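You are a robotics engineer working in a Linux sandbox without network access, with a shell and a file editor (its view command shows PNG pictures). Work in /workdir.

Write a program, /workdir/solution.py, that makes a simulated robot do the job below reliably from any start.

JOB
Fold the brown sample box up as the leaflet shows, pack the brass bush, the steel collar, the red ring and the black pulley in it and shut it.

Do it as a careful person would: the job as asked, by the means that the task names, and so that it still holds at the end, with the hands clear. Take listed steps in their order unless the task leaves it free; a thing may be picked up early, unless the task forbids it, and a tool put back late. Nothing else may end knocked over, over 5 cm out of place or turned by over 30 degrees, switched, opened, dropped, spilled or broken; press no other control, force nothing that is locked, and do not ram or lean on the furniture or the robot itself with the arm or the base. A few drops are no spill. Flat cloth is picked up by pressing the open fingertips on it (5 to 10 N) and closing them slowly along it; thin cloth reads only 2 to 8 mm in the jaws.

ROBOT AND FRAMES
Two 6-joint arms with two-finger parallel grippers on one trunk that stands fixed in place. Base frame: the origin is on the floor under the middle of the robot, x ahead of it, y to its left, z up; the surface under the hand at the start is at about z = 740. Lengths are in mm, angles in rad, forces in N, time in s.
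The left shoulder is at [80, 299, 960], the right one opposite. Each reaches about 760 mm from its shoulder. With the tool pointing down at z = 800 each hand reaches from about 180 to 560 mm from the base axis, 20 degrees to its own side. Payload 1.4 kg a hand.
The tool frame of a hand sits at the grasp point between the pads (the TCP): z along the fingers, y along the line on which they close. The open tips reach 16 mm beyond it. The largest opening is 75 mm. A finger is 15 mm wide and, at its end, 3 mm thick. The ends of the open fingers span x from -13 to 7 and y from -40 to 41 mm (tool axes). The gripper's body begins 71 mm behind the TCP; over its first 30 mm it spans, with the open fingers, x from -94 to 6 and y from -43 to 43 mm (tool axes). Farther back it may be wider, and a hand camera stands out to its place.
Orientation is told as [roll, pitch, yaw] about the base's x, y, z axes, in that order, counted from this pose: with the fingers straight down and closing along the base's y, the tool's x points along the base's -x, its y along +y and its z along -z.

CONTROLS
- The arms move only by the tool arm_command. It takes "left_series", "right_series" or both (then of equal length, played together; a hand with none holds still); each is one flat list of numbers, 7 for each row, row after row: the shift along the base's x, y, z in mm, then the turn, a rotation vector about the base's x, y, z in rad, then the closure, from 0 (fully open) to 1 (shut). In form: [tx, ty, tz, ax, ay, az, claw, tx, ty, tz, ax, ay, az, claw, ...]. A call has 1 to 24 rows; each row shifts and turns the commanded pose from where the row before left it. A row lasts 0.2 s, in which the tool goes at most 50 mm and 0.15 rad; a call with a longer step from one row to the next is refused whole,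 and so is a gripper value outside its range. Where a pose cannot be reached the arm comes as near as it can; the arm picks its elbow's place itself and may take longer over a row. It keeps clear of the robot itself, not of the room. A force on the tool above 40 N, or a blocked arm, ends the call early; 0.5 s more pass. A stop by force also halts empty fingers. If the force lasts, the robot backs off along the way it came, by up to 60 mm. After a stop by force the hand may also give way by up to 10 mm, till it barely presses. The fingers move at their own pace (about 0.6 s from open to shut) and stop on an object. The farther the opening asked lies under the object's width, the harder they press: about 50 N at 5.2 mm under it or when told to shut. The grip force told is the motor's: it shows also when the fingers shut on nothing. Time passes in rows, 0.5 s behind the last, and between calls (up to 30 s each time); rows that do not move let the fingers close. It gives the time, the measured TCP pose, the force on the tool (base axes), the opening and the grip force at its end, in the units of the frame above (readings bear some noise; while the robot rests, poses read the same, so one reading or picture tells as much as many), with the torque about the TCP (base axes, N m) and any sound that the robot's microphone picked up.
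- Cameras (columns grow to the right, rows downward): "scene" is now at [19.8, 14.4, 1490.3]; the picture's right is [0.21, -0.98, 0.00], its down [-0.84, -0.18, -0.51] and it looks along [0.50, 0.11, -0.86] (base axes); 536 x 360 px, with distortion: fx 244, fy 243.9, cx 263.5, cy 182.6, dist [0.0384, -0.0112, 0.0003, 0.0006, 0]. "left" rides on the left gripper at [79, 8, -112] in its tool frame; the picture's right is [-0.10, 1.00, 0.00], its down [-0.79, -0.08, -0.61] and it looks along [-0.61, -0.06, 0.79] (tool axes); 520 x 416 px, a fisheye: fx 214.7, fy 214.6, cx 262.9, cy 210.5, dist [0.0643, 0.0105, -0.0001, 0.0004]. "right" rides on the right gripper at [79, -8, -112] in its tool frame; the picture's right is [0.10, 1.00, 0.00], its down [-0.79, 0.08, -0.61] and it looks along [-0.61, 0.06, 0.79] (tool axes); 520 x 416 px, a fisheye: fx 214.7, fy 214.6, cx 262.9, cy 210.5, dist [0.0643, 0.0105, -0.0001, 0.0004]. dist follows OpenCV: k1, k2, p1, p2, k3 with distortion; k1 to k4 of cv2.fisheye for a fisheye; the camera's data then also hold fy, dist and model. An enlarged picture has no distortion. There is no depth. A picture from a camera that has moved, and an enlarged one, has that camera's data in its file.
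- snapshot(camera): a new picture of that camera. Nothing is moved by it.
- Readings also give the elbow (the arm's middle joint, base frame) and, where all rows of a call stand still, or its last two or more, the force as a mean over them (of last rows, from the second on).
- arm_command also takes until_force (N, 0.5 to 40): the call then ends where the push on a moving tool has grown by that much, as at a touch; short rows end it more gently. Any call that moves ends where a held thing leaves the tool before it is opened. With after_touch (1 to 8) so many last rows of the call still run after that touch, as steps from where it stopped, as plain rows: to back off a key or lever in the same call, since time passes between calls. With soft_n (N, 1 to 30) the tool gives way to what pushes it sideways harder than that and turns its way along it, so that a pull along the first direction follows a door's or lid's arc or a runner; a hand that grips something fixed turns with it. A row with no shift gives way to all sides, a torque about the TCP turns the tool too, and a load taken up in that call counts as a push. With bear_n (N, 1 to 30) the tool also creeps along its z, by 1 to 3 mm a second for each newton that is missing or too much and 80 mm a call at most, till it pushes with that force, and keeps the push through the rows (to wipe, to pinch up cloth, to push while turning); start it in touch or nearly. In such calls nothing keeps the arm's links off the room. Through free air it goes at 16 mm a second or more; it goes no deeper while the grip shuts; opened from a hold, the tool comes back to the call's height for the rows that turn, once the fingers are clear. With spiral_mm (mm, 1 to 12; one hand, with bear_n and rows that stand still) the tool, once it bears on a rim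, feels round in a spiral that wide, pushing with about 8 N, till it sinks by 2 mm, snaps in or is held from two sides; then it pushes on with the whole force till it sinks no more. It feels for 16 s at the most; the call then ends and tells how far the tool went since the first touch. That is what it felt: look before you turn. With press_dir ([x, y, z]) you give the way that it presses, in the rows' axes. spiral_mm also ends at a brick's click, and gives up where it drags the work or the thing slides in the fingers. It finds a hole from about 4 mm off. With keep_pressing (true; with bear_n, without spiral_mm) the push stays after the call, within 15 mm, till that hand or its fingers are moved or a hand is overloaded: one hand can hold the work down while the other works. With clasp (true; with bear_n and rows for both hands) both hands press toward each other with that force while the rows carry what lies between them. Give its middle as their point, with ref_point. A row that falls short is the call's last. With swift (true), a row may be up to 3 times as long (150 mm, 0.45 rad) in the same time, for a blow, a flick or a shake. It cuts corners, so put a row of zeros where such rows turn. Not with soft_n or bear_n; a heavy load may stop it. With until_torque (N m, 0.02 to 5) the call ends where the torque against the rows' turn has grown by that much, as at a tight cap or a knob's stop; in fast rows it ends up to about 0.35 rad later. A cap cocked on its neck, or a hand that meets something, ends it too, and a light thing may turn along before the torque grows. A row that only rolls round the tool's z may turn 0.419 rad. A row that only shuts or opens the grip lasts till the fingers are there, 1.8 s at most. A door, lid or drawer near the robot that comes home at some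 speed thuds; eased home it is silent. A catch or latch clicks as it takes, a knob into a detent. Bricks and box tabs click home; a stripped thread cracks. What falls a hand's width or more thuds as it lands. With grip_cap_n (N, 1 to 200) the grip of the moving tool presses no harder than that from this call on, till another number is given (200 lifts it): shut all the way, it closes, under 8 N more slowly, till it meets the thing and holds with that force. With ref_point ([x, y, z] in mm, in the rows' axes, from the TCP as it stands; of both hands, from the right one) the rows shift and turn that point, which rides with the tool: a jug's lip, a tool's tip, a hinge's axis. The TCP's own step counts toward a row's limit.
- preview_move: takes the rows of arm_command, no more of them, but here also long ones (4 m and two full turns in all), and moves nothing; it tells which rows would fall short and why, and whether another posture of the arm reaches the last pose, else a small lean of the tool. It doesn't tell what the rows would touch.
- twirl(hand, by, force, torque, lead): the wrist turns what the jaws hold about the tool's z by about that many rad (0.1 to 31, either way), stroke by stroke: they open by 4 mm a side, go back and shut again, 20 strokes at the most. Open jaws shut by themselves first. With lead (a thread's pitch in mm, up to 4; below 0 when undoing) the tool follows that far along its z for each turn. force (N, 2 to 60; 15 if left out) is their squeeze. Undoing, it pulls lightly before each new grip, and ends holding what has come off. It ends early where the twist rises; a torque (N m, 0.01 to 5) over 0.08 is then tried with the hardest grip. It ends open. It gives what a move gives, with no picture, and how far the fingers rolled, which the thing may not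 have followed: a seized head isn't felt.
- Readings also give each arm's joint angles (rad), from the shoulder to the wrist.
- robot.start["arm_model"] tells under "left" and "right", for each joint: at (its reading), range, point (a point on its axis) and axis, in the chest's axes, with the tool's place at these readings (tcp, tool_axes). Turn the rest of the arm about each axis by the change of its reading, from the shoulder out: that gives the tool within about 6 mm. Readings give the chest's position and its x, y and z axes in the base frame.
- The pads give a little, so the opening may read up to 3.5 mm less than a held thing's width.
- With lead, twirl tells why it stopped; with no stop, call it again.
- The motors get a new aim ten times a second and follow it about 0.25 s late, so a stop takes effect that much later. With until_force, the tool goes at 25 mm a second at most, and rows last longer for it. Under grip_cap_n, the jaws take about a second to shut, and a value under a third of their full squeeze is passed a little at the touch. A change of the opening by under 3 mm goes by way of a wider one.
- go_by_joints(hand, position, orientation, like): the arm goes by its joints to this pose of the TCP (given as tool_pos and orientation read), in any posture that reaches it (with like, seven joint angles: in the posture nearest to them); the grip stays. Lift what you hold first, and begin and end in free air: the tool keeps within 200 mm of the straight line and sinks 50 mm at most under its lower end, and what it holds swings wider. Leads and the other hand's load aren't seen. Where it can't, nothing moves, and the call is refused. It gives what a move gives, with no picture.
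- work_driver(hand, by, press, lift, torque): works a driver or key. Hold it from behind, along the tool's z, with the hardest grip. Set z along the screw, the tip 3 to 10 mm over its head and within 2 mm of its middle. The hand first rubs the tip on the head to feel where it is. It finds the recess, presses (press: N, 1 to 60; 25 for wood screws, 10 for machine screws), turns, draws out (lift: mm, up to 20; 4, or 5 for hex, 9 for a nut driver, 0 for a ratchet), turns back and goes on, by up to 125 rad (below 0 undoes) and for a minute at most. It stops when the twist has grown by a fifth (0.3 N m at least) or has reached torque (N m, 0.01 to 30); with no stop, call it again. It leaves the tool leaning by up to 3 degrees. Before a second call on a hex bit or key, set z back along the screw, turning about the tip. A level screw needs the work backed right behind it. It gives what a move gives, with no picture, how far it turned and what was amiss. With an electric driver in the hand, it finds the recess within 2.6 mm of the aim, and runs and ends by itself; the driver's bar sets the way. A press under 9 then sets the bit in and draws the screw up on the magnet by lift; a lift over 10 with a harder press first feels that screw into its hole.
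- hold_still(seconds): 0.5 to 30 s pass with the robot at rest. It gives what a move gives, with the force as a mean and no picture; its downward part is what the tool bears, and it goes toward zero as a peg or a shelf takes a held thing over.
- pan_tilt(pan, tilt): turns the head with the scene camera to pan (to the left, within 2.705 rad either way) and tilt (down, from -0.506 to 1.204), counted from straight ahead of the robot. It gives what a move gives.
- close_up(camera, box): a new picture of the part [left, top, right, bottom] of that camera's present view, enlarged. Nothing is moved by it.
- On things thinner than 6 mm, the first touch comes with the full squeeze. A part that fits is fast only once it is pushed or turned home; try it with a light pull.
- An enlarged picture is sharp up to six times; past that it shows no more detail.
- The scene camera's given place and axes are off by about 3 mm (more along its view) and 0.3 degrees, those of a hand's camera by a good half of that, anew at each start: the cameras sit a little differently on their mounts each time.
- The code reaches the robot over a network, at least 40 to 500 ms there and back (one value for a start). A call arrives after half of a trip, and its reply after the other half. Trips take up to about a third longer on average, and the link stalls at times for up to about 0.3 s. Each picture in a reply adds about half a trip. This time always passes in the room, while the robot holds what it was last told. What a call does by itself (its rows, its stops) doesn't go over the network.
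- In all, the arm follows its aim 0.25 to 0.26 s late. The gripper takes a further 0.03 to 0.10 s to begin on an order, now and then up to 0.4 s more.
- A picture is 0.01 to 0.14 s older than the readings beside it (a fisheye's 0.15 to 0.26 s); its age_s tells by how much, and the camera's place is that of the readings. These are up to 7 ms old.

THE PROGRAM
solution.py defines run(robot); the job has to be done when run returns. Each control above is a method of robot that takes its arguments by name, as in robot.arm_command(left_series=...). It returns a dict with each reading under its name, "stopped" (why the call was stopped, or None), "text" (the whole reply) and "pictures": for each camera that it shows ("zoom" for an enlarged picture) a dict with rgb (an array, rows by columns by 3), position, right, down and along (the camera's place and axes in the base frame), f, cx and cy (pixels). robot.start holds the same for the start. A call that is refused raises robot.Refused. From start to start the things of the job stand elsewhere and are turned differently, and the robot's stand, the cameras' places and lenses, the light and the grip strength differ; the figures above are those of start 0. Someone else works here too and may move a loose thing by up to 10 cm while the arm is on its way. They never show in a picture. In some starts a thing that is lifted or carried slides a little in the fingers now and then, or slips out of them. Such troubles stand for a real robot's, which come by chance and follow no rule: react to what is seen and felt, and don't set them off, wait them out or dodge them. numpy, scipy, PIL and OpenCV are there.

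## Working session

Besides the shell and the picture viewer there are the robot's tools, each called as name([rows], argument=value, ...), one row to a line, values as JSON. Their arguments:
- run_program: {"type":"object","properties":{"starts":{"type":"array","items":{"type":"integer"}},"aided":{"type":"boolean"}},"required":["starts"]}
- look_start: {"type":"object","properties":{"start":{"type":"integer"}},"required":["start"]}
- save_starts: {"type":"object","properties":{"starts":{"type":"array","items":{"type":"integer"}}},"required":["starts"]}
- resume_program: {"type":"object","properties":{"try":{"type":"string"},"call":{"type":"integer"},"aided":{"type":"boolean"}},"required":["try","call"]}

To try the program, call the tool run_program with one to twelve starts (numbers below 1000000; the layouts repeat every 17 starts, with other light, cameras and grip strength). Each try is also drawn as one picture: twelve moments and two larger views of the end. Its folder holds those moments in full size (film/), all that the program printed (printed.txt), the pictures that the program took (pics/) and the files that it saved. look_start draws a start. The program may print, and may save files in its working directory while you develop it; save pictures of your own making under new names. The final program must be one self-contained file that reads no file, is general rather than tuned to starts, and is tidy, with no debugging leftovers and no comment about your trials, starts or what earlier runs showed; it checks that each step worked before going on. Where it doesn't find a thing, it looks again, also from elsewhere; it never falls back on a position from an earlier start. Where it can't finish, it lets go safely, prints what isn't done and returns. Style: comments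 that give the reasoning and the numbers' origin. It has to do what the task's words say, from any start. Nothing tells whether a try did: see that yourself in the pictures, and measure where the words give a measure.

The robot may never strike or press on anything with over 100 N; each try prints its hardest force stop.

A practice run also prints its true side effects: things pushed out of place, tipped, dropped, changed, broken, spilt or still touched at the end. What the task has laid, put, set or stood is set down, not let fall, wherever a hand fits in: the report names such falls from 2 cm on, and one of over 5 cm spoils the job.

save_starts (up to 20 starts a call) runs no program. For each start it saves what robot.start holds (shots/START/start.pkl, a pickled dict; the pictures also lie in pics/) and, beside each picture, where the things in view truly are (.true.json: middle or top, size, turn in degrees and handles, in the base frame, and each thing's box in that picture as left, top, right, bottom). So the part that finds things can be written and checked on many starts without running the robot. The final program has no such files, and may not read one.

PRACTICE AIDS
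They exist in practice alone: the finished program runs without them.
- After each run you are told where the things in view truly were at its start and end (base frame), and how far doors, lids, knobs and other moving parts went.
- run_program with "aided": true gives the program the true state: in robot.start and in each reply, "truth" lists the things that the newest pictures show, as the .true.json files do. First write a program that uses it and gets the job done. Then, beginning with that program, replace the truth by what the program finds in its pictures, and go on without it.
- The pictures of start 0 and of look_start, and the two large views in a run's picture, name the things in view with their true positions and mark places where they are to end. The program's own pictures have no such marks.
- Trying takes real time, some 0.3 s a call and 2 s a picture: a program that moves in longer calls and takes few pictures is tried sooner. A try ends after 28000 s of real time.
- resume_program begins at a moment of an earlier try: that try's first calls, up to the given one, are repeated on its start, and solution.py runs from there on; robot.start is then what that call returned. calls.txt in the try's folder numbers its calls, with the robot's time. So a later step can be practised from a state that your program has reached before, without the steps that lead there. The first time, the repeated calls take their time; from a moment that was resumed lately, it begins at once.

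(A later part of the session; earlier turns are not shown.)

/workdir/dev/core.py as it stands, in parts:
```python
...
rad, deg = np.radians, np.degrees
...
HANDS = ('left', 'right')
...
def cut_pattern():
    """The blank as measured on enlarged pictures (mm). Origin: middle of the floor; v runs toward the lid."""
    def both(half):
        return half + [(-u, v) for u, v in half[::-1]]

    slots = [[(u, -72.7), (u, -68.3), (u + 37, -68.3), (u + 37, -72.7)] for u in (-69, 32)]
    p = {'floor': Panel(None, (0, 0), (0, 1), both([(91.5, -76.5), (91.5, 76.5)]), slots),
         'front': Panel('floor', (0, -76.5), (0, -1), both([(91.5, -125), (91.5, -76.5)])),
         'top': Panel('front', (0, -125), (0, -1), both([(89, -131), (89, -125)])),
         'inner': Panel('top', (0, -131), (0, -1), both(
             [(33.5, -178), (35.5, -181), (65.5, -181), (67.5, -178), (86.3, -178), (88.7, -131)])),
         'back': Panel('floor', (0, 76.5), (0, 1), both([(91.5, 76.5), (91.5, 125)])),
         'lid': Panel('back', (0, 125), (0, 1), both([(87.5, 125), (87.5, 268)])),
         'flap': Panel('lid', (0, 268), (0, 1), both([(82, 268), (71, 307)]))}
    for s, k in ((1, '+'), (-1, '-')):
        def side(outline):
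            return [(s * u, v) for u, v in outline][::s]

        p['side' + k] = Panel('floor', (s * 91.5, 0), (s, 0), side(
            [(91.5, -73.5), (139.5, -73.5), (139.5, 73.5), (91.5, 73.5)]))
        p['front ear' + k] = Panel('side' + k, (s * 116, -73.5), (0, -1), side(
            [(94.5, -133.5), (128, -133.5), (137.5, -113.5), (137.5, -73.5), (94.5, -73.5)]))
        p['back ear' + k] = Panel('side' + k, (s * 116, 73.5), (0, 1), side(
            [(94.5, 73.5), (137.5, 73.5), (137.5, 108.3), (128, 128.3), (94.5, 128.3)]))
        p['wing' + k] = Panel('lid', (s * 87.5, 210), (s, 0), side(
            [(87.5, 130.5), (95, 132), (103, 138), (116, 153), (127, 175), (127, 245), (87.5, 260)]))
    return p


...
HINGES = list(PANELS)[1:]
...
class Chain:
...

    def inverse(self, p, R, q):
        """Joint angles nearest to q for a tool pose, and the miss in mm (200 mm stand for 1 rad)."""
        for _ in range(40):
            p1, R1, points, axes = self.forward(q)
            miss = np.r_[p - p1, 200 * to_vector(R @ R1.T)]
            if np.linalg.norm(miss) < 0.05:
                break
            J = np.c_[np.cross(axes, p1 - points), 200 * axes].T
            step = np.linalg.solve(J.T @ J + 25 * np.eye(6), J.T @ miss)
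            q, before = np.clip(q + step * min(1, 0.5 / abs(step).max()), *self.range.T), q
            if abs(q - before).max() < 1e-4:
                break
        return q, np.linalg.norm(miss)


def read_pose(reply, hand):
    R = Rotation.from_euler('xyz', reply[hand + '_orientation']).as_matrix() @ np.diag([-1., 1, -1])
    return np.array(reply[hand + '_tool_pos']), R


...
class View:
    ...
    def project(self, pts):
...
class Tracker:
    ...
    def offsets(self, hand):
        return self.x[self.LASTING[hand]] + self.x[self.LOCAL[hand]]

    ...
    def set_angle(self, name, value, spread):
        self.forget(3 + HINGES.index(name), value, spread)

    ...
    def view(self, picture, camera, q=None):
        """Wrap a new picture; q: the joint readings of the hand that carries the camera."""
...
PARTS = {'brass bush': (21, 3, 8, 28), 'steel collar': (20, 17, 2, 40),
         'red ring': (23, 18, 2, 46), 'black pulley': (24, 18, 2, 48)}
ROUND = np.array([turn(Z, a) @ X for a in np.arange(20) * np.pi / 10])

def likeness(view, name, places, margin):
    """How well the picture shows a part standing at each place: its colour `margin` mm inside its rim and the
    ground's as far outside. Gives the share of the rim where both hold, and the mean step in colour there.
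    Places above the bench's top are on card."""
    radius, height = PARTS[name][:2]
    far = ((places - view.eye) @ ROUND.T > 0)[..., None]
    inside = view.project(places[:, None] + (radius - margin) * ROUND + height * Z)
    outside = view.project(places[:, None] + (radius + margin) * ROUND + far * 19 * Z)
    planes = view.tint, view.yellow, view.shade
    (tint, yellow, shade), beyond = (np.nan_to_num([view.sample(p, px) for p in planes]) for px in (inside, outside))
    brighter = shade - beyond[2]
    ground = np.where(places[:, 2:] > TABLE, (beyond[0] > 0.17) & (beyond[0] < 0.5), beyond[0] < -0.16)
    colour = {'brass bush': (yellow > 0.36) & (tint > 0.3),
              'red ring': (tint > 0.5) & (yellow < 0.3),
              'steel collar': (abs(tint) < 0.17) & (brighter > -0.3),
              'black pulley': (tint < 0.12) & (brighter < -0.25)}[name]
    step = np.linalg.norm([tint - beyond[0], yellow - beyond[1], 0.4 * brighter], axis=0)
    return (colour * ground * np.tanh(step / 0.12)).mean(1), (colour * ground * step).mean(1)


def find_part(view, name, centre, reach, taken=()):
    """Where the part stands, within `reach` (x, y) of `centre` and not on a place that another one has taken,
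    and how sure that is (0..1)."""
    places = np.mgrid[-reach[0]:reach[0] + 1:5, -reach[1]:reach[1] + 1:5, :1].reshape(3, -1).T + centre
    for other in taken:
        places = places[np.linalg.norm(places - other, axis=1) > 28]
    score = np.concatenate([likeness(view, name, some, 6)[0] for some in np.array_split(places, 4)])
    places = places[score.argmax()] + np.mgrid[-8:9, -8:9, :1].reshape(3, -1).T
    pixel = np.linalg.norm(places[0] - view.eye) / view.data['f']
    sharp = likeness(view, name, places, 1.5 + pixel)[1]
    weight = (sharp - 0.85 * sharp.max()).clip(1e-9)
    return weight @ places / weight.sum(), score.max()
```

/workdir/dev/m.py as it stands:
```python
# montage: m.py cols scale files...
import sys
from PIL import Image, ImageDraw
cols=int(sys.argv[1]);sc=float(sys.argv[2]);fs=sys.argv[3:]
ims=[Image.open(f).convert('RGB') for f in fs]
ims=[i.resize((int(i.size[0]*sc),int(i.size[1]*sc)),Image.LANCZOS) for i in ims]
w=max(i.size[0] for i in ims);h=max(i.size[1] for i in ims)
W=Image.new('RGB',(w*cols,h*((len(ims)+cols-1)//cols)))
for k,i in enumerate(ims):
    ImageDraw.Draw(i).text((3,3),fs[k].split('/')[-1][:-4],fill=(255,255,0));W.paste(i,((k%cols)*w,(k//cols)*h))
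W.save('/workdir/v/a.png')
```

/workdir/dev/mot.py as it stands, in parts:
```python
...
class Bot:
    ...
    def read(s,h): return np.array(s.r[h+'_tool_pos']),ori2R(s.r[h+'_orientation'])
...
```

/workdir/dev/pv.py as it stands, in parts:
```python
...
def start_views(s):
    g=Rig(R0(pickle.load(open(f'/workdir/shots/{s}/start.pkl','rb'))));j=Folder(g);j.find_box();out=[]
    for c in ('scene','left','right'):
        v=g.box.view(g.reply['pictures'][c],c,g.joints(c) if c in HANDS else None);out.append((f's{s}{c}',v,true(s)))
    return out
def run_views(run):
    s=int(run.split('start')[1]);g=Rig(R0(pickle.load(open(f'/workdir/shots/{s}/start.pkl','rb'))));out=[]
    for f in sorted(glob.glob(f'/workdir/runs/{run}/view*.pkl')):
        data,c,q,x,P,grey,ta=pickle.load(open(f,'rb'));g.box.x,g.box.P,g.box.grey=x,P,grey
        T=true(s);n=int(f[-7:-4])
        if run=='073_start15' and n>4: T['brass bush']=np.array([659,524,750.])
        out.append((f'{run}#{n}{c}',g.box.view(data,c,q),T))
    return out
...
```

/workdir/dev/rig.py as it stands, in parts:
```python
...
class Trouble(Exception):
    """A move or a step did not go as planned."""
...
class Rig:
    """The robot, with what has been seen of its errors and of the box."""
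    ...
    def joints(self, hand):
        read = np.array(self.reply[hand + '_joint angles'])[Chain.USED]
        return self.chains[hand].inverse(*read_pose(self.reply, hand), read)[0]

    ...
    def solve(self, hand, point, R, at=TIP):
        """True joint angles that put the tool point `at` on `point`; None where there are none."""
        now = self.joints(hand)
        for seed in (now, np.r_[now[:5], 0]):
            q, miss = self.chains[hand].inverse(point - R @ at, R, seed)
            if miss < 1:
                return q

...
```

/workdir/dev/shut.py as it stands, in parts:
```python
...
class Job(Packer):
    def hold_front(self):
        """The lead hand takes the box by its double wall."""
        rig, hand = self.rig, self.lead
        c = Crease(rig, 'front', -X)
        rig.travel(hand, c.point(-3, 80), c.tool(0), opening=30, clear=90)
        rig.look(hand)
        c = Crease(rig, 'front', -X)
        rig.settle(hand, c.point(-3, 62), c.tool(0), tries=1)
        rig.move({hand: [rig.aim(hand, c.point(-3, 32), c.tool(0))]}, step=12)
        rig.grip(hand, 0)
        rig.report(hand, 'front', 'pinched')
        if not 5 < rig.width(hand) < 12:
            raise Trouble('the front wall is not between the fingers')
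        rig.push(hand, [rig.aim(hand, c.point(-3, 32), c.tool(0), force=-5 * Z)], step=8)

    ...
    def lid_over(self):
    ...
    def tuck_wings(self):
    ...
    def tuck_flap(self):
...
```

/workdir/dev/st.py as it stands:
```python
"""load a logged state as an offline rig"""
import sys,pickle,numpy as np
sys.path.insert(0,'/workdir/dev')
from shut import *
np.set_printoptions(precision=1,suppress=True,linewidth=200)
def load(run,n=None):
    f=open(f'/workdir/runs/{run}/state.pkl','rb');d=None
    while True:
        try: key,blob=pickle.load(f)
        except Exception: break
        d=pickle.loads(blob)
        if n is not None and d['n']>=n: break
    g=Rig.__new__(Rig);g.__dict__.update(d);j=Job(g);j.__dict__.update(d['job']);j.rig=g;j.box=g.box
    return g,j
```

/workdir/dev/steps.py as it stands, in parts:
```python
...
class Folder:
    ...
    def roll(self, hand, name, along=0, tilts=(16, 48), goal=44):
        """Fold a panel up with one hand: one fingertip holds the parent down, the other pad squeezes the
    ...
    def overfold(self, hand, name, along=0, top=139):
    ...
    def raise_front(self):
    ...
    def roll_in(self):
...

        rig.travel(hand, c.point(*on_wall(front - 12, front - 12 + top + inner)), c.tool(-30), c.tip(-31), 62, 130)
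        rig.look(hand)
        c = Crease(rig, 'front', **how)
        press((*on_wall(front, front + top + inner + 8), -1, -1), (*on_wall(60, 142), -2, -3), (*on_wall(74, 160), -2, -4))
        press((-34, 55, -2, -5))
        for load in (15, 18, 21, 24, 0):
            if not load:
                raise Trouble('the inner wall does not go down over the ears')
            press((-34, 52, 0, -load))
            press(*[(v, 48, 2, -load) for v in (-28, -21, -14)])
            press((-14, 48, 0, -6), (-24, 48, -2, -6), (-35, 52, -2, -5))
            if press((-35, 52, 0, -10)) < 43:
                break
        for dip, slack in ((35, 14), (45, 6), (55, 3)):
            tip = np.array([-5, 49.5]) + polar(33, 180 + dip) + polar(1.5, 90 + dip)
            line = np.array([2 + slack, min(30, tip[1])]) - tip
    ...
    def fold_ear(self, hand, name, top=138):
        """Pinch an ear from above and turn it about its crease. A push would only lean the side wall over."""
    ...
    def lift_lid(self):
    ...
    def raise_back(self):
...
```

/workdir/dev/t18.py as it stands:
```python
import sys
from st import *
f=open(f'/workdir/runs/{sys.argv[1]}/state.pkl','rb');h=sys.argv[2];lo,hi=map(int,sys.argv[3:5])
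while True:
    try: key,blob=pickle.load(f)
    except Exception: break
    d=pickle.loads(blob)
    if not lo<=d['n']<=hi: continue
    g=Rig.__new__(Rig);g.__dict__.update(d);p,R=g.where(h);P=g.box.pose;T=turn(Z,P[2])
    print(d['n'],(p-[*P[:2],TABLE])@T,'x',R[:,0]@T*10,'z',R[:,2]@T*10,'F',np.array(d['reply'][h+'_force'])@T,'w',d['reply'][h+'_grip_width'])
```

```bash
cd /workdir/dev; python3 t18.py 078_start0 left 84 92; python3 t18.py 078_start6 left 147 160; cd ../runs; python3 ../dev/m.py 3 1 078_start5/ov002.png 078_start5/ov004.png 078_start5/ov010.png 078_start2/ov492.png 078_start2/ov493.png 078_start2/ov494.png
```

```text
84 [109.9 -19.9  60.2] x [-0.  -9.4 -3.4] z [-0.   3.4 -9.4] F [ 0.6 -0.4  0.1] w 38.9
85 [110.1 -19.5  60.1] x [-0.  -9.4 -3.4] z [-0.1  3.4 -9.4] F [ 0.6 -0.4  0.1] w 38.9
86 [110.3 -19.1  44.6] x [-0.  -9.4 -3.4] z [-0.   3.4 -9.4] F [ 0.  -0.5  1.4] w 38.9
87 [110.8 -19.5  19.4] x [ 0.  -9.4 -3.5] z [ 0.   3.5 -9.4] F [ 2.3 -0.9 -0.6] w 38.9
88 [ 80.  -14.   32.8] x [-0.2 -9.3 -3.7] z [-0.4  3.7 -9.3] F [-0.4  0.5 -0.2] w 4.2
89 [ 80.1 -14.1  32.7] x [-0.2 -9.3 -3.7] z [-0.4  3.7 -9.3] F [ 1.1 -0.4 -0.1] w 4.2
90 [ 82.4 -13.9  32. ] x [-0.1 -9.3 -3.6] z [-0.3  3.6 -9.3] F [-1.8  0.7  2.1] w 4.4
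91 [ 82.  -14.5  31.8] x [-0.1 -9.3 -3.6] z [-0.3  3.6 -9.3] F [-0.5  0.1  1.7] w 4.4
147 [-111.9  -25.8   51.9] x [ -0. -10.  -0.] z [ -0.   0. -10.] F [0.4 0.7 0.2] w 41.6
148 [-108.9  -28.5   48.7] x [  0.  -10.    0.1] z [  0.1  -0.1 -10. ] F [0.4 0.7 0.2] w 41.6
149 [-112.3  -25.6   45.8] x [ -0. -10.  -0.] z [ -0.   0. -10.] F [ 0.3 -1.1  1.1] w 41.6
150 [-113.4  -23.4   17.2] x [  0. -10.  -0.] z [ -0.1   0.  -10. ] F [-1.1  1.5  0.9] w 41.6
151 [-95.6 -23.4  26.5] x [ -0.  -10.   -0.1] z [ -0.1   0.1 -10. ] F [-0.2 -0.1  0.7] w 4.0
152 [-95.6 -23.4  26.4] x [ -0.  -10.   -0.1] z [ -0.1   0.1 -10. ] F [-0.1 -0.1  0.1] w 4.0
153 [-94.8 -22.6  26.2] x [ -0.  -10.   -0.1] z [ -0.1   0.1 -10. ] F [-1.2  0.4  1.5] w 4.0
154 [-94.8 -22.6  26.4] x [ -0.  -10.   -0.1] z [ -0.1   0.1 -10. ] F [-0.8  0.5  0.7] w 4.0
155 [-74.6 -22.2  16.3] x [  0. -10.   0.] z [-7.5 -0.  -6.6] F [ 0.8 -0.7  4.1] w 2.2
156 [-74.5 -22.2  16.2] x [ -0.  -10.    0.1] z [-7.5 -0.  -6.6] F [ 0.7 -0.3  4.4] w 2.0
157 [-96.3 -21.1  26.2] x [ -0. -10.   0.] z [ -0.2  -0.  -10. ] F [ 3.  -0.9  1.2] w 2.0
158 [-96.6 -20.7  26.4] x [ -0. -10.   0.] z [ -0.2  -0.  -10. ] F [ 1.1 -0.4  0.6] w 40.0
159 [-94.4 -22.2  69.5] x [ -0.1 -10.    0.1] z [ -0.1  -0.1 -10. ] F [ 3.6 -1.7 -0.8] w 40.0
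160 [-88.1 -27.4  70.2] x [ -0.  -10.    0.1] z [ -0.1  -0.1 -10. ] F [ 3.6 -1.7 -0.8] w 40.0
```

View /workdir/v/a.png

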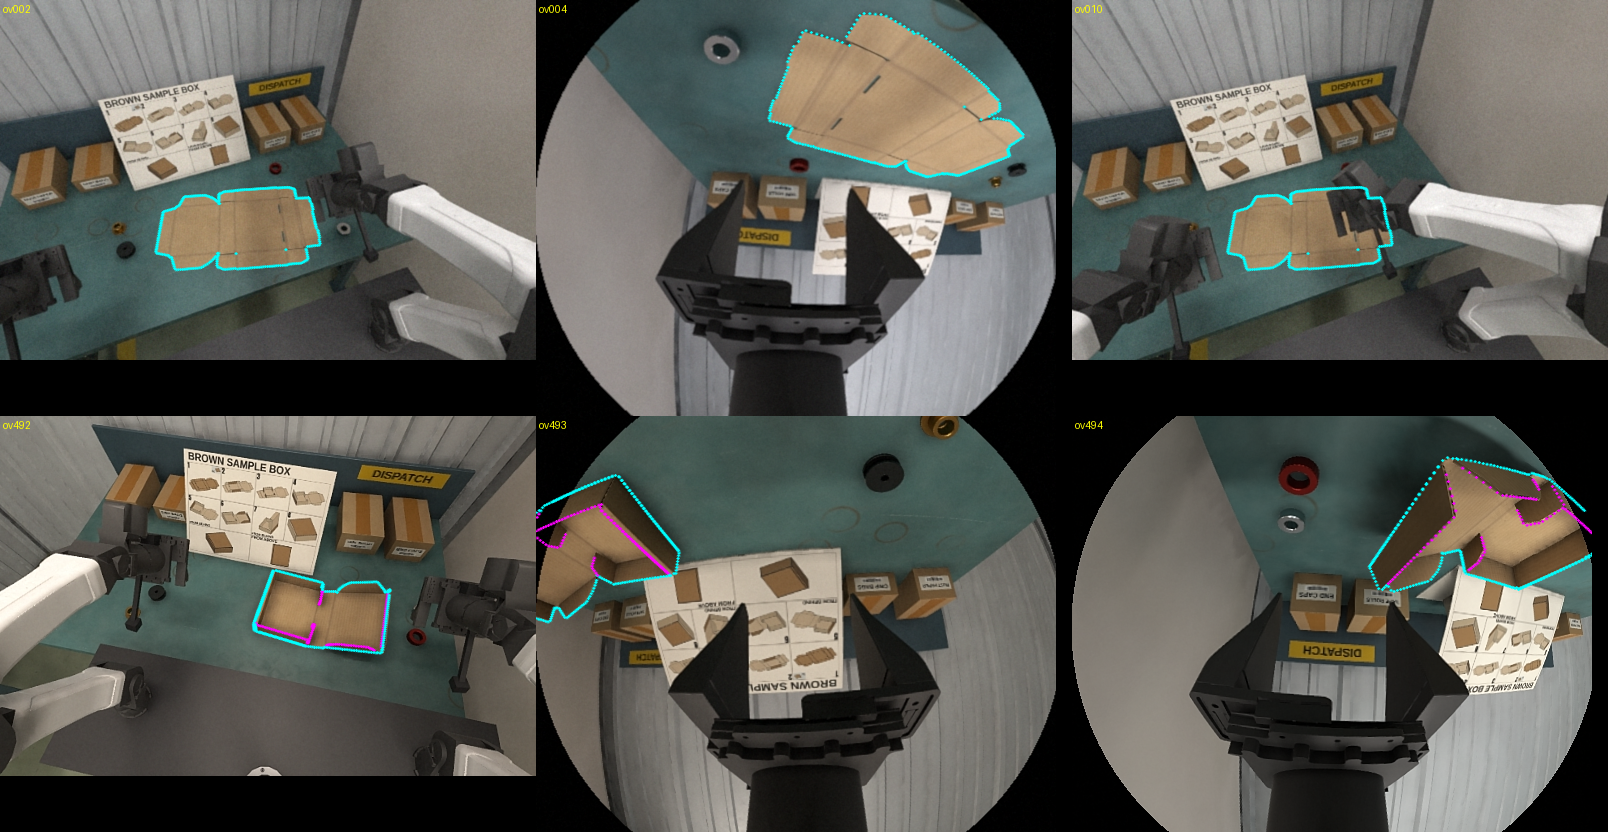

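```bash
cd /workdir/dev; cat > t25.py <<'EOF'
from st import *
for n in (84,85,86,87,88,89,90):
    g,j=load('078_start0',n);h='left'
    p,R=read_pose(g.reply,h)
    print(n,'sent',g.sent[h][0],'read',p,'q',deg(g.joints(h)),'lag',deg(g.lag[h]),'off',deg(g.box.offsets(h)))
print(deg(g.chains[h].range.T))
EOF
python3 t25.py; sed -n 84,89p ../runs/078_start0/calls.txt | cut -c1-600; cat pv.py t20.py
```

```text
84 sent [298.2 130.8 820.3] read [298.7 130.7 821. ] q [ 32.8   7.6 135.3  21.8  73.  -57.8] lag [-0.1  0.2 -0.1  0.2 -0.2  0.2] off [-0.9  0.4  0.4  4.1 -0.1 -1.1]
85 sent [298.2 130.8 820.3] read [298.7 130.7 821. ] q [ 32.8   7.6 135.3  21.8  73.  -57.8] lag [-0.1  0.2 -0.1  0.2 -0.2  0.2] off [-0.8  0.4  0.4  4.1  0.1 -1.1]
86 sent [298.4 130.7 804.3] read [298.7 130.2 805.4] q [ 32.8  10.4 136.5  17.9  72.9 -57.7] lag [-0.4  0.4 -0.1  0.1 -0.5  0. ] off [-0.8  0.4  0.4  4.1  0.1 -1.1]
87 sent [298.9 130.9 779.6] read [298.7 130.7 779.9] q [ 32.3  15.3 138.5  11.2  72.1 -58. ] lag [-0.4  0.4 -0.1  0.1 -0.5  0. ] off [-0.8  0.4  0.4  4.1  0.1 -1.1]
88 sent [328.6 124.7 794.3] read [328.6 124.7 794.3] q [ 30.4  16.  133.3  13.6  72.  -60.6] lag [-0.4  0.4 -0.1  0.1 -0.5  0. ] off [-0.8  0.4  0.4  4.1  0.1 -1.1]
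89 sent [328.6 124.7 794.3] read [328.6 124.8 794.2] q [ 30.4  16.  133.2  13.7  71.9 -60.6] lag [-0.4  0.4 -0.1  0.1 -0.5  0. ] off [-0.8  0.4  0.4  4.1  0.1 -1.1]
90 sent [317.8 130.6 787.1] read [326.3 124.6 793.4] q [ 30.6  16.1 133.3  13.9  71.9 -60. ] lag [-0.4  0.4 -0.1  0.1 -0.5  0. ] off [-0.8  0.4  0.4  4.1  0.1 -1.1]
[[-148.  -88.    2.  -88.    2. -118.]
 [ 173.  118.  175.   88.  178.  118.]]
84 149.5 s arm_command
85 150.0 s snapshot
86 151.6 s arm_command
87 153.2 s arm_command
88 155.4 s arm_command
89 156.3 s arm_command
"""all saved views with corrected cameras and the true part places"""
import pickle,glob,json
from steps import *
np.set_printoptions(precision=2,suppress=True,linewidth=200)
NAMES=('brass bush','black pulley','steel collar','red ring')
def true(s):
    T={}
    for f in glob.glob(f'/workdir/shots/{s}/pics/*.true.json'):
        J=json.load(open(f))
        for t in (J if isinstance(J,list) else J['things']):
            if t['name'] in NAMES: T[t['name']]=np.array(t['centre'])
    return T
class R0:
    def __init__(s,st): s.start=st
def start_views(s):
    g=Rig(R0(pickle.load(open(f'/workdir/shots/{s}/start.pkl','rb'))));j=Folder(g);j.find_box();out=[]
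    for c in ('scene','left','right'):
        v=g.box.view(g.reply['pictures'][c],c,g.joints(c) if c in HANDS else None);out.append((f's{s}{c}',v,true(s)))
    return out
def run_views(run):
    s=int(run.split('start')[1]);g=Rig(R0(pickle.load(open(f'/workdir/shots/{s}/start.pkl','rb'))));out=[]
    for f in sorted(glob.glob(f'/workdir/runs/{run}/view*.pkl')):
        data,c,q,x,P,grey,ta=pickle.load(open(f,'rb'));g.box.x,g.box.P,g.box.grey=x,P,grey
        T=true(s);n=int(f[-7:-4])
        if run=='073_start15' and n>4: T['brass bush']=np.array([659,524,750.])
        out.append((f'{run}#{n}{c}',g.box.view(data,c,q),T))
    return out
if __name__=='__main__':
    V=[v for s in range(17) for v in start_views(s)]+[v for s in (3,6,10,15) for v in run_views(f'073_start{s}')]
    pickle.dump(V,open('/tmp/pv.pkl','wb'))
from pv import *
import time
V=pickle.load(open('/tmp/pv.pkl','rb'))
for tag,v,T in V:
    if not (tag.startswith('073') or 'scene' in tag): continue
    r,g,b=np.moveaxis(v.rgb+8,2,0);v.yellow=np.log(g/b).astype(np.float32)
    o=tag.ljust(21);t0=time.time()
    for n in PARTS:
        p,sc=find_part(v,n,np.array([460,0,740.]),(270,560))
        d=(p-T[n])[:2] if n in T else np.zeros(2)
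        o+=f" | {n[-4:]} {sc:.2f} "+(f"{d[0]:4.0f},{d[1]:4.0f}" if np.hypot(*d)<60 else '  ---    ')
    print(o,'%.1fs'%(time.time()-t0))
```

```bash
cd /workdir/dev; python3 - <<'EOF'
s=open('core.py').read()
s=s.replace('''    def inverse(self, p, R, q):
        """Joint angles nearest to q for a tool pose, and the miss in mm (200 mm stand for 1 rad)."""''','''    def inverse(self, p, R, q, offsets=0):
        """Joint angles nearest to q for a tool pose, and the miss in mm (200 mm stand for 1 rad).
        Where the true angles are off their readings, the joints' ends are off by as much."""''')
s=s.replace("np.clip(q + step * min(1, 0.5 / abs(step).max()), *self.range.T), q","np.clip(q + step * min(1, 0.5 / abs(step).max()), *self.range.T + offsets), q")
open('core.py','w').write(s)
s=open('rig.py').read()
s=s.replace("q, miss = self.chains[hand].inverse(point - R @ at, R, seed)","q, miss = self.chains[hand].inverse(point - R @ at, R, seed, self.box.offsets(hand))")
open('rig.py','w').write(s)
EOF
cat > dry.py <<'EOF'
"""kinematic dry run: which phases are reachable at which box places"""
import sys,inspect
from st import *
import rig as RG
class Fake(Rig):
    def move(s,ways,step=0,spin=0,**o):
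        for h,w in ways.items():
            for p,R,op in w:
                if op is not None: s.opening[h]=op
                q,m=s.chains[h].inverse(p,R,s.q[h])
                if m>2: q,m=s.chains[h].inverse(p,R,np.r_[s.q[h][:5],0])
                if m>2: raise Trouble('cmd')
                s.q[h]=q
            s.sent[h]=(p,R)
    def joints(s,h): return s.q[h]
    def width(s,h):
        if s.opening[h]>0: return s.opening[h]
        f=[x.function for x in inspect.stack(0)[1:3]]
        return 9 if 'hold_front' in f else 40 if 'roll' in f else 3
    def look(s,c): pass
    def picture(s,c): pass
    def wait(s,t): s.clicks+=1
    def learn_lag(s,h): pass
    def report(s,*a): pass
    say=snap=report
def make(run,pose,off=None):
    g0,j=load(run,1);g=Fake.__new__(Fake);g.__dict__.update(g0.__dict__);g.q={h:Rig.joints(g0,h) for h in HANDS}
    j.rig=g;g.box.x[:]=0;g.box.x[:3]=pose;g.box.follow=lambda v:0
    if off is not None:
        for h in HANDS: g.box.x[g.box.LASTING[h]]=off
    return g,j
def A(j,**k):
    for n,a in k.items():
        for m in HINGES:
            if m.rstrip('+-').replace(' ','_')==n: j.box.set_angle(m,a,1)
def sides(j,k):
    j.roll(j.lead,'side'+k,25);A(j,side=10);j.roll(j.lead,'side'+k,25);A(j,side=48);j.overfold(j.lead,'side'+k,25)
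def wing(j,n,al=0):
    for a in (0,10): j.box.set_angle(n,a,1);j.roll(j.rear,n,al)
    j.box.set_angle(n,48,1);j.overfold(j.rear,n,al)
def front(j):
    j.raise_front()
    try: j.roll_in()
    except Trouble as t:
        if 'does not go down' not in str(t): raise
PH={'sN':lambda j:sides(j,j.near),'sF':lambda j:sides(j,j.far),
 'eF':lambda j:(A(j,side=79),[j.fold_ear(j.lead,'front ear'+k) for k in '+-']),
 'eB':lambda j:(A(j,side=79),[j.fold_ear(j.lead,'back ear'+k) for k in '+-']),
 'fr':front,'wN':lambda j:wing(j,'wing'+j.near),'wF':lambda j:wing(j,'wing'+j.far),'fl':lambda j:wing(j,'flap',30),
 'lid':lambda j:(A(j,flap=79),j.lift_lid(),j.raise_back()),
 'shut':lambda j:(A(j,back=28,flap=79),j.lid_over(),j.tuck_wings(),j.tuck_flap())}
if __name__=='__main__':
    off=rad(np.array(eval(sys.argv[2]))) if len(sys.argv)>2 else None
    xs=range(345,446,10);print('    ',*xs)
    for ph in sys.argv[1].split(','):
        print(ph)
        for y in ((-60,-30,0,30,60) if ph=='shut' else (50,80,110,140,170)):
            o=''
            for x in xs:
                g,j=make('078_start2',(x,y,np.pi),off)
                try: PH[ph](j);o+=' ok '
                except Trouble as t: o+='  . ' if 'cmd' not in str(t) else '  c '
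            print('%4d'%y,o,flush=True)
EOF
(time python3 dry.py sN,sF,eF,eB,fr > /tmp/a.txt) 2>&1 | grep real & python3 dry.py wN,wF,fl,lid,shut > /tmp/b.txt; wait; paste /tmp/a.txt /tmp/b.txt | expand -t 55
```

```text
real	0m47.280s
     345 355 365 375 385 395 405 415 425 435 445            345 355 365 375 385 395 405 415 425 435 445
sN                                                     wN
  50  ok  ok  ok  ok  ok  ok  ok  ok  ok  ok   .         50  ok  ok  ok  ok  ok  ok  ok   .   .   .   . 
  80  ok  ok  ok  ok  ok  ok  ok  ok  ok   .   .         80  ok  ok  ok  ok  ok  ok  ok  ok   .   .   . 
 110  ok  ok  ok  ok  ok  ok  ok  ok   .   .   .        110  ok  ok  ok  ok  ok  ok  ok  ok  ok   .   . 
 140  ok  ok  ok  ok  ok  ok  ok  ok   .   .   .        140  ok  ok  ok  ok  ok  ok  ok  ok  ok   .   . 
 170  ok  ok  ok  ok  ok  ok  ok   .   .   .   .        170  ok  ok  ok  ok  ok  ok  ok  ok  ok  ok   . 
sF                                                     wF
  50  ok  ok  ok  ok  ok   .  ok   .  ok   .  ok         50  ok  ok  ok  ok  ok  ok  ok  ok  ok  ok  ok 
  80  ok  ok  ok  ok  ok  ok   c   .   .   .   .         80  ok  ok  ok  ok  ok  ok  ok  ok  ok  ok   . 
 110  ok  ok  ok  ok  ok  ok  ok  ok   .   .   .        110  ok  ok  ok  ok  ok  ok  ok   .  ok   .  ok 
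 140  ok  ok  ok  ok  ok  ok  ok  ok  ok   .   .        140  ok  ok  ok  ok  ok  ok  ok  ok   .  ok   . 
 170  ok  ok  ok  ok  ok  ok  ok  ok  ok  ok   .        170  ok  ok  ok  ok  ok  ok   .  ok   .  ok  ok 
eF                                                     fl
  50  ok  ok  ok  ok  ok  ok  ok  ok  ok  ok  ok         50  ok  ok  ok  ok  ok  ok  ok  ok  ok  ok  ok 
  80  ok  ok  ok  ok  ok  ok  ok  ok  ok  ok  ok         80  ok  ok  ok  ok  ok  ok  ok  ok  ok  ok  ok 
 110  ok  ok  ok  ok  ok  ok  ok  ok  ok  ok  ok        110  ok  ok  ok  ok  ok  ok  ok  ok  ok  ok  ok 
 140  ok  ok  ok  ok  ok  ok  ok  ok  ok  ok  ok        140  ok  ok  ok  ok  ok  ok  ok  ok  ok  ok  ok 
 170  ok  ok  ok  ok  ok  ok  ok  ok  ok  ok  ok        170  ok  ok  ok  ok  ok  ok  ok  ok  ok  ok  ok 
eB                                                     lid
  50   .   .   .   .   .   .   .   .   .   .   .         50  ok  ok  ok  ok  ok  ok  ok  ok  ok  ok  ok 
  80  ok  ok  ok  ok  ok   .   .   .   .   .   .         80  ok  ok  ok  ok  ok  ok  ok  ok  ok  ok  ok 
 110  ok  ok  ok  ok  ok  ok  ok   .   .   .   .        110  ok  ok  ok  ok  ok  ok  ok  ok  ok  ok  ok 
 140  ok  ok  ok  ok  ok  ok  ok  ok  ok   .   .        140  ok  ok  ok  ok  ok  ok  ok  ok  ok  ok  ok 
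 170  ok  ok  ok  ok  ok  ok  ok  ok  ok  ok   .        170  ok  ok  ok  ok  ok  ok  ok  ok  ok  ok  ok 
fr                                                     shut
  50  ok  ok  ok  ok  ok  ok  ok  ok  ok  ok  ok        -60  ok  ok  ok  ok  ok  ok  ok  ok   .   .   . 
  80  ok  ok  ok  ok  ok  ok  ok  ok  ok  ok  ok        -30  ok  ok  ok  ok  ok  ok  ok  ok   .   .   . 
 110  ok  ok  ok  ok  ok  ok  ok  ok  ok  ok  ok          0  ok  ok  ok  ok  ok  ok  ok  ok  ok   .   . 
 140  ok  ok  ok  ok  ok  ok  ok  ok  ok  ok  ok         30  ok  ok  ok  ok  ok  ok  ok  ok  ok   .   . 
 170  ok  ok  ok  ok  ok  ok  ok  ok  ok  ok  ok         60  ok  ok  ok  ok  ok  ok  ok  ok  ok   .   . 
```

```bash
cd /workdir/dev; cat > t26.py <<'EOF'
from dry import *
import traceback
for ph,x,y in (('sF',395,50),('sF',405,80),('sF',425,110),('wF',415,110),('wF',405,170),('sN',425,110),('wN',425,80),('eB',415,110),('shut',435,0)):
    g,j=make('078_start2',(x,y,np.pi))
    try: PH[ph](j)
    except Trouble as t:
        tb=traceback.extract_tb(t.__traceback__)
        print(ph,x,y,t,[f'{f.name}:{f.lineno}' for f in tb[2:]],{h:deg(g.q[h]).round() for h in HANDS if h in str(t) or 'cmd' in str(t)})
EOF
python3 t26.py
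```

```text
sF 395 50 the left hand does not reach [482.  75. 772.] ['sides:37', 'roll:154', 'travel:165', 'route:151', 'aim:84'] {'left': array([ 31.,  70.,  31.,  78.,  90., -59.])}
sF 405 80 cmd ['sides:37', 'roll:154', 'travel:165', 'move:12'] {'left': array([ 23.,  60.,  37.,  77.,  89., -52.]), 'right': array([ -1., -27., 142.,  23.,  90.,   3.])}
sF 425 110 the left hand does not reach [512. 135. 772.] ['sides:37', 'roll:154', 'travel:165', 'route:151', 'aim:84'] {'left': array([ 24.,  70.,  33.,  78.,  90., -66.])}
wF 415 110 the right hand does not reach [ 498. -100.  770.] ['wing:39', 'roll:154', 'travel:165', 'route:151', 'aim:84'] {'right': array([ 28.,  68.,  36.,  76.,  90., -62.])}
wF 405 170 the right hand does not reach [488. -40. 770.] ['wing:39', 'roll:154', 'travel:165', 'route:151', 'aim:84'] {'right': array([ 32.,  69.,  33.,  73.,  82., -58.])}
sN 425 110 the left hand does not reach the side+ ['sides:37', 'overfold:239', 'across:121'] {'left': array([ 25.,  10., 135.,  22.,  63., -61.])}
wN 425 80 the right hand does not reach the wing+ ['wing:40', 'overfold:239', 'across:121'] {'right': array([ 21.,  11., 136.,  18.,  55., -64.])}
eB 415 110 the left hand does not reach [512.   1. 814.] ['fold_ear:397', 'travel:165', 'route:151', 'aim:84'] {'left': array([39., 42., 79., 58., 90., 29.])}
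shut 435 0 the left hand does not reach [550.  79. 850.] ['tuck_wings:73', 'aim:84'] {'left': array([ 7., 41., 92., 39., 40., 10.])}
```

```bash
cd /workdir/dev; cat > t27.py <<'EOF'
from pv import *
V=run_views('078_start5')
for tag,v,T in V[:7]:
    n='red ring';p=T[n]*[1,1,0]+TABLE*Z
    pp,sc=find_part(v,n,p,(20,20));px=v.project(pp+18*Z)
    if not (5<px[0]<510 and 5<px[1]<350): print(tag,'out');continue
    x,y=px.round().astype(int)
    print(tag,sc,pp,px,'grey',v.grey)
    if tag.endswith('2scene'):
        print(v.tint[y-6:y+9,x-7:x+8]);print(v.yellow[y-6:y+9:2,x-7:x+8]);print(v.data['rgb'][y,x-7:x+8].T)
EOF
python3 t27.py
```

```text
078_start5#2scene 0.6499998 [ 648.53 -279.77  740.  ] [274.98 167.89] grey 0.02999999999999997
[[-0.29 -0.26 -0.2  -0.12 -0.04  0.05  0.12  0.15  0.13  0.08  0.   -0.09 -0.15 -0.18 -0.22]
 [-0.25 -0.17 -0.07  0.07  0.24  0.37  0.46  0.49  0.45  0.36  0.22  0.07 -0.05 -0.15 -0.22]
 [-0.19 -0.06  0.12  0.35  0.6   0.75  0.77  0.77  0.77  0.71  0.53  0.3   0.08 -0.08 -0.2 ]
 [-0.13  0.06  0.32  0.65  0.96  1.11  1.06  1.02  1.09  1.06  0.86  0.55  0.26  0.03 -0.16]
 [-0.09  0.15  0.49  0.81  0.98  0.97  0.79  0.71  0.81  0.98  1.03  0.79  0.46  0.12 -0.13]
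 [-0.07  0.21  0.59  0.8   0.72  0.51  0.32  0.26  0.34  0.59  0.9   0.87  0.58  0.19 -0.09]
 [-0.09  0.2   0.61  0.74  0.58  0.38  0.25  0.21  0.27  0.48  0.75  0.82  0.57  0.18 -0.09]
 [-0.14  0.13  0.56  0.75  0.64  0.49  0.42  0.41  0.45  0.6   0.75  0.78  0.52  0.12 -0.12]
 [-0.19  0.01  0.43  0.77  0.8   0.71  0.66  0.65  0.68  0.78  0.86  0.78  0.42  0.03 -0.16]
 [-0.24 -0.12  0.16  0.58  0.89  0.93  0.87  0.81  0.8   0.85  0.89  0.67  0.23 -0.05 -0.17]
 [-0.27 -0.2  -0.07  0.18  0.56  0.89  0.98  0.92  0.86  0.82  0.65  0.29  0.   -0.13 -0.2 ]
 [-0.28 -0.25 -0.19 -0.1   0.04  0.29  0.5   0.56  0.52  0.38  0.15 -0.04 -0.15 -0.21 -0.25]
 [-0.3  -0.28 -0.25 -0.22 -0.17 -0.1  -0.03  0.01  0.   -0.06 -0.13 -0.19 -0.24 -0.27 -0.3 ]
 [-0.32 -0.32 -0.31 -0.29 -0.26 -0.22 -0.19 -0.18 -0.18 -0.2  -0.22 -0.26 -0.29 -0.3  -0.31]
 [-0.34 -0.35 -0.35 -0.33 -0.3  -0.28 -0.27 -0.26 -0.26 -0.26 -0.28 -0.3  -0.32 -0.31 -0.31]]
[[ 0.04  0.04  0.05  0.05  0.05  0.05  0.04  0.02  0.02  0.04  0.04  0.04  0.04  0.05  0.07]
 [ 0.03  0.04  0.05  0.07  0.09  0.09  0.05  0.07  0.11  0.09  0.03  0.02  0.03  0.02  0.04]
 [ 0.02  0.03  0.06  0.13  0.21  0.19  0.14  0.09  0.08  0.06  0.05  0.05  0.04  0.04  0.04]
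 [ 0.03  0.04  0.09  0.12  0.09  0.04  0.05  0.06  0.06  0.07  0.08  0.09  0.08  0.06  0.05]
 [ 0.01  0.02  0.03  0.03  0.03  0.05  0.06  0.02 -0.01  0.03  0.11  0.16  0.12  0.07  0.04]
 [ 0.04  0.02  0.03  0.09  0.13  0.08  0.06  0.09  0.07  0.07  0.12  0.11  0.07  0.07  0.08]
 [ 0.02  0.01  0.02  0.02  0.01 -0.01  0.02  0.05  0.05  0.03  0.04  0.05  0.05  0.05  0.04]
 [ 0.02  0.01  0.02  0.03  0.03  0.02  0.02  0.02  0.02  0.01  0.01  0.03  0.03  0.02  0.01]]
[[65 58 54 62 61 54 50 48 48 48 50 61 59 63 58]
 [73 44 21 26 34 37 41 42 41 30 18 21 26 51 65]
 [70 42 18 21 30 37 39 39 37 27 16 18 23 48 62]]
078_start5#3left 0.0 [ 628. -303.  740.] [ 69.79 191.6 ] grey 0.04999999999999993
078_start5#4right 0.6999999 [ 662.23 -291.79  740.  ] [262.58 166.32] grey 0.009999999999999953
078_start5#6scene 0.79999775 [ 649.22 -285.12  740.  ] [274.95 167.31] grey 0.02999999999999997
078_start5#7left 0.49999943 [ 622.19 -266.19  740.  ] [ 84.98 275.56] grey 0.04999999999999993
078_start5#8right 0.8499998 [ 638.29 -292.52  740.  ] [261.58 276.32] grey 0.009999999999999953
078_start5#10scene 0.14999941 [ 652.52 -287.52  740.  ] [275.12 166.44] grey 0.02999999999999997
```

save_starts(starts=[17,18,19,20,21,22,23,24,25,26,27,28,29,30,31,32,33])

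```text
shots/17: start.pkl, pics/000_scene.true.json, pics/000_right.true.json, pics/000_left.true.json
shots/18: start.pkl, pics/000_scene.true.json, pics/000_right.true.json, pics/000_left.true.json
shots/19: start.pkl, pics/000_scene.true.json, pics/000_right.true.json, pics/000_left.true.json
shots/20: start.pkl, pics/000_scene.true.json, pics/000_right.true.json, pics/000_left.true.json
shots/21: start.pkl, pics/000_scene.true.json, pics/000_right.true.json, pics/000_left.true.json
shots/22: start.pkl, pics/000_scene.true.json, pics/000_right.true.json, pics/000_left.true.json
shots/23: start.pkl, pics/000_scene.true.json, pics/000_right.true.json, pics/000_left.true.json
shots/24: start.pkl, pics/000_scene.true.json, pics/000_right.true.json, pics/000_left.true.json
shots/25: start.pkl, pics/000_scene.true.json, pics/000_right.true.json, pics/000_left.true.json
shots/26: start.pkl, pics/000_scene.true.json, pics/000_right.true.json, pics/000_left.true.json
shots/27: start.pkl, pics/000_scene.true.json, pics/000_right.true.json, pics/000_left.true.json
shots/28: start.pkl, pics/000_scene.true.json, pics/000_right.true.json, pics/000_left.true.json
shots/29: start.pkl, pics/000_scene.true.json, pics/000_right.true.json, pics/000_left.true.json
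shots/30: start.pkl, pics/000_scene.true.json, pics/000_right.true.json, pics/000_left.true.json
shots/31: start.pkl, pics/000_scene.true.json, pics/000_right.true.json, pics/000_left.true.json
shots/32: start.pkl, pics/000_scene.true.json, pics/000_right.true.json, pics/000_left.true.json
shots/33: start.pkl, pics/000_scene.true.json, pics/000_right.true.json, pics/000_left.true.json
```

```bash
cd /workdir/dev; python3 - <<'EOF'
s=open('core.py').read()
s=s.replace('''def likeness(view, name, places, margin):
    """How well the picture shows a part standing at each place: its colour `margin` mm inside its rim and the
    ground's as far outside. Gives the share of the rim where both hold, and the mean step in colour there.''','''def likeness(view, name, places, within, without):
    """How well the picture shows a part standing at each place: its colour so many mm within its rim and the
    ground's so many without. Gives the share of the rim where both hold, and the mean step in colour there.''')
s=s.replace("(radius - margin) * ROUND + height * Z)","(radius - within) * ROUND + height * Z)").replace("(radius + margin) * ROUND + far * 19 * Z)","(radius + without) * ROUND + far * 19 * Z)")
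s=s.replace('''    score = np.concatenate([likeness(view, name, some, 6)[0] for some in np.array_split(places, 4)])
    places = places[score.argmax()] + np.mgrid[-8:9, -8:9, :1].reshape(3, -1).T
    pixel = np.linalg.norm(places[0] - view.eye) / view.data['f']
    sharp = likeness(view, name, places, 1.5 + pixel)[1]''','''    # Colours bleed over some three pixels, which from afar is a centimetre.
    pixel = np.linalg.norm(centre - view.eye) / view.data['f']
    score = np.concatenate([likeness(view, name, some, 6, 4 + 2.5 * pixel)[0] for some in np.array_split(places, 4)])
    places = places[score.argmax()] + np.mgrid[-10:11, -10:11, :1].reshape(3, -1).T
    pixel = np.linalg.norm(places[0] - view.eye) / view.data['f']
    sharp = likeness(view, name, places, 1.5 + pixel, 1.5 + pixel)[1]''')
open('core.py','w').write(s)
s=open('pv.py').read()
s=s.replace("for s in range(17) for v in start_views(s)]+[v for s in (3,6,10,15) for v in run_views(f'073_start{s}')]","for s in range(34) for v in start_views(s)]+[v for s in (3,6,10,15) for v in run_views(f'073_start{s}')]+run_views('078_start5')")
open('pv.py','w').write(s)
EOF
python3 pv.py; cat > t20.py <<'EOF'
from pv import *
import sys
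V=pickle.load(open('/tmp/pv.pkl','rb'))
k=int(sys.argv[1])
for tag,v,T in V[k::2]:
    o=tag.ljust(21)
    c=np.array([460,{'t':290 if 'left' in tag else -290,'e':0}[tag[-1]],740.])
    for n in PARTS:
        p,sc=find_part(v,n,c,(270,600 if 'scene' in tag else 340))
        d=(p-T[n])[:2] if n in T else np.ones(2)*99
        o+=f" | {n[-4:]} {sc:.2f} "+(f"{d[0]:4.0f},{d[1]:4.0f}" if np.hypot(*d)<45 else '  ---    ' if sc<0.72 else ' FALSE   ')
    print(o)
EOF
python3 t20.py 0 > /tmp/a.txt & python3 t20.py 1 > /tmp/b.txt; wait; cat /tmp/a.txt /tmp/b.txt | sort > /tmp/c.txt; grep FALSE /tmp/c.txt; echo; grep scene /tmp/c.txt
```

```text
073_start10#2scene    | bush 0.80   -1,  -2 | llar 0.95    0,  -2 | ring 1.00    1,  -2 | lley 0.94  FALSE   
073_start15#6left     | bush 0.95  FALSE    | llar 0.49   ---     | ring 0.05   ---     | lley 0.90   15,   6
s10scene              | bush 0.00   ---     | llar 0.96    0,  -2 | ring 1.00    1,  -2 | lley 0.94  FALSE   
s15scene              | bush 0.60    3,  -1 | llar 0.77  FALSE    | ring 0.60   -1,  -4 | lley 0.90  FALSE   
s18scene              | bush 1.00   -2,   0 | llar 0.97    1,   2 | ring 1.00    3,   0 | lley 0.89  FALSE   
s19scene              | bush 0.70    5,   0 | llar 0.98    0,  -0 | ring 1.00    0,   1 | lley 0.94  FALSE   
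s25scene              | bush 1.00   -3,  -2 | llar 0.91   -1,  -1 | ring 1.00   -3,  -0 | lley 0.94  FALSE   
s27scene              | bush 0.15   -4,  -5 | llar 0.95    0,  -0 | ring 1.00   -3,   2 | lley 0.90  FALSE   
s29scene              | bush 0.30   ---     | llar 0.73  FALSE    | ring 1.00    5,  -4 | lley 0.98   -2,  -9
s2scene               | bush 1.00   -3,  -1 | llar 0.95   -3,  -1 | ring 1.00   -3,  -2 | lley 0.90  FALSE   
s6scene               | bush 0.15   ---     | llar 0.63   ---     | ring 0.00   ---     | lley 0.89  FALSE   
s8scene               | bush 1.00   -1,  -1 | llar 0.96    3,  -1 | ring 1.00    3,  -2 | lley 0.94  FALSE   

073_start10#2scene    | bush 0.80   -1,  -2 | llar 0.95    0,  -2 | ring 1.00    1,  -2 | lley 0.94  FALSE   
073_start15#2scene    | bush 1.00    2,  -3 | llar 0.96    2,  -3 | ring 1.00   -2,  -2 | lley 0.88    2,  -4
073_start3#2scene     | bush 0.45   -4,  -2 | llar 0.60   ---     | ring 1.00   -1,  -2 | lley 0.99   -5,  -4
073_start6#2scene     | bush 1.00    2,   3 | llar 0.95    1,   4 | ring 0.00   ---     | lley 1.00   -3,   0
078_start5#10scene    | bush 0.30    5,  -3 | llar 0.72   ---     | ring 0.20    5,  -5 | lley 0.50   ---    
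078_start5#14scene    | bush 1.00    6,  -4 | llar 0.98    3,  -3 | ring 0.85    1,  -4 | lley 1.00    2,  -6
078_start5#2scene     | bush 1.00    6,   4 | llar 0.99    5,   1 | ring 0.95    2,   3 | lley 1.00    1,   1
078_start5#6scene     | bush 1.00    5,  -2 | llar 0.99    4,  -2 | ring 1.00    1,  -2 | lley 1.00    1,  -5
s0scene               | bush 1.00   -4,   1 | llar 0.62   ---     | ring 1.00    2,   5 | lley 1.00   -5,  -1
s10scene              | bush 0.00   ---     | llar 0.96    0,  -2 | ring 1.00    1,  -2 | lley 0.94  FALSE   
s11scene              | bush 1.00   -0,  -1 | llar 0.72   ---     | ring 0.90    1,   0 | lley 1.00   -6,  -3
s12scene              | bush 0.30   ---     | llar 0.94   -2,   2 | ring 1.00    1,   1 | lley 1.00   -5,  -6
s13scene              | bush 0.30   ---     | llar 0.58    4,  -1 | ring 1.00    6,   0 | lley 1.00    1,  -5
s14scene              | bush 0.20   -6,  -0 | llar 0.53   ---     | ring 1.00   -7,   3 | lley 1.00  -10,  -4
s15scene              | bush 0.60    3,  -1 | llar 0.77  FALSE    | ring 0.60   -1,  -4 | lley 0.90  FALSE   
s16scene              | bush 1.00   -0,   1 | llar 0.98    5,   3 | ring 1.00    4,   3 | lley 0.97   -2,  -1
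s17scene              | bush 1.00   -5,  -5 | llar 0.64   -0,  -4 | ring 1.00   -1,  -3 | lley 1.00   -6,  -9
s18scene              | bush 1.00   -2,   0 | llar 0.97    1,   2 | ring 1.00    3,   0 | lley 0.89  FALSE   
s19scene              | bush 0.70    5,   0 | llar 0.98    0,  -0 | ring 1.00    0,   1 | lley 0.94  FALSE   
s1scene               | bush 1.00   -2,  -2 | llar 0.59   ---     | ring 1.00   -7,   1 | lley 1.00   -7,  -7
s20scene              | bush 0.35   -5,   1 | llar 0.95   -3,   0 | ring 0.85   -1,  -1 | lley 0.99   -4,  -4
s21scene              | bush 0.10   -5,  -3 | llar 0.94    0,  -0 | ring 1.00    1,  -0 | lley 0.99   -4,  -3
s22scene              | bush 1.00   -0,   2 | llar 0.98    3,   2 | ring 0.00   ---     | lley 1.00   -3,  -2
s23scene              | bush 0.70    1,  -1 | llar 0.53   ---     | ring 0.95    6,   4 | lley 0.50   ---    
s24scene              | bush 1.00   -0,   0 | llar 0.98    1,   2 | ring 1.00    1,   3 | lley 1.00   -3,  -3
s25scene              | bush 1.00   -3,  -2 | llar 0.91   -1,  -1 | ring 1.00   -3,  -0 | lley 0.94  FALSE   
s26scene              | bush 0.90    2,   1 | llar 0.61   ---     | ring 1.00    1,  -1 | lley 1.00   -2,  -1
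s27scene              | bush 0.15   -4,  -5 | llar 0.95    0,  -0 | ring 1.00   -3,   2 | lley 0.90  FALSE   
s28scene              | bush 0.00   ---     | llar 0.00   ---     | ring 0.00   ---     | lley 0.00   ---    
s29scene              | bush 0.30   ---     | llar 0.73  FALSE    | ring 1.00    5,  -4 | lley 0.98   -2,  -9
s2scene               | bush 1.00   -3,  -1 | llar 0.95   -3,  -1 | ring 1.00   -3,  -2 | lley 0.90  FALSE   
s30scene              | bush 1.00    1,  -1 | llar 0.64    5,  -2 | ring 1.00    3,  -1 | lley 1.00   -1,  -6
s31scene              | bush 0.00   ---     | llar 0.00   ---     | ring 0.00   ---     | lley 0.00   ---    
s32scene              | bush 1.00    1,  -3 | llar 0.66   ---     | ring 0.85   -3,   3 | lley 1.00   -3,  -7
s33scene              | bush 1.00    0,   0 | llar 0.97    1,   1 | ring 0.40   -5,   6 | lley 0.97   -1,  -2
s3scene               | bush 0.20   -2,  -2 | llar 0.91   -2,  -2 | ring 0.80   -2,   0 | lley 0.98   -5,  -4
s4scene               | bush 1.00    0,  -4 | llar 0.76    1,  -6 | ring 1.00    2,  -4 | lley 1.00   -3,  -8
s5scene               | bush 0.60    5,   3 | llar 0.99    5,   1 | ring 0.00   ---     | lley 0.53   ---    
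s6scene               | bush 0.15   ---     | llar 0.63   ---     | ring 0.00   ---     | lley 0.89  FALSE   
s7scene               | bush 0.15   ---     | llar 0.97   -1,   1 | ring 1.00   -2,   2 | lley 0.74   -6,  -7
s8scene               | bush 1.00   -1,  -1 | llar 0.96    3,  -1 | ring 1.00    3,  -2 | lley 0.94  FALSE   
s9scene               | bush 0.85   -1,  -2 | llar 0.63   ---     | ring 1.00   -7,   2 | lley 1.00   -7,  -5
```

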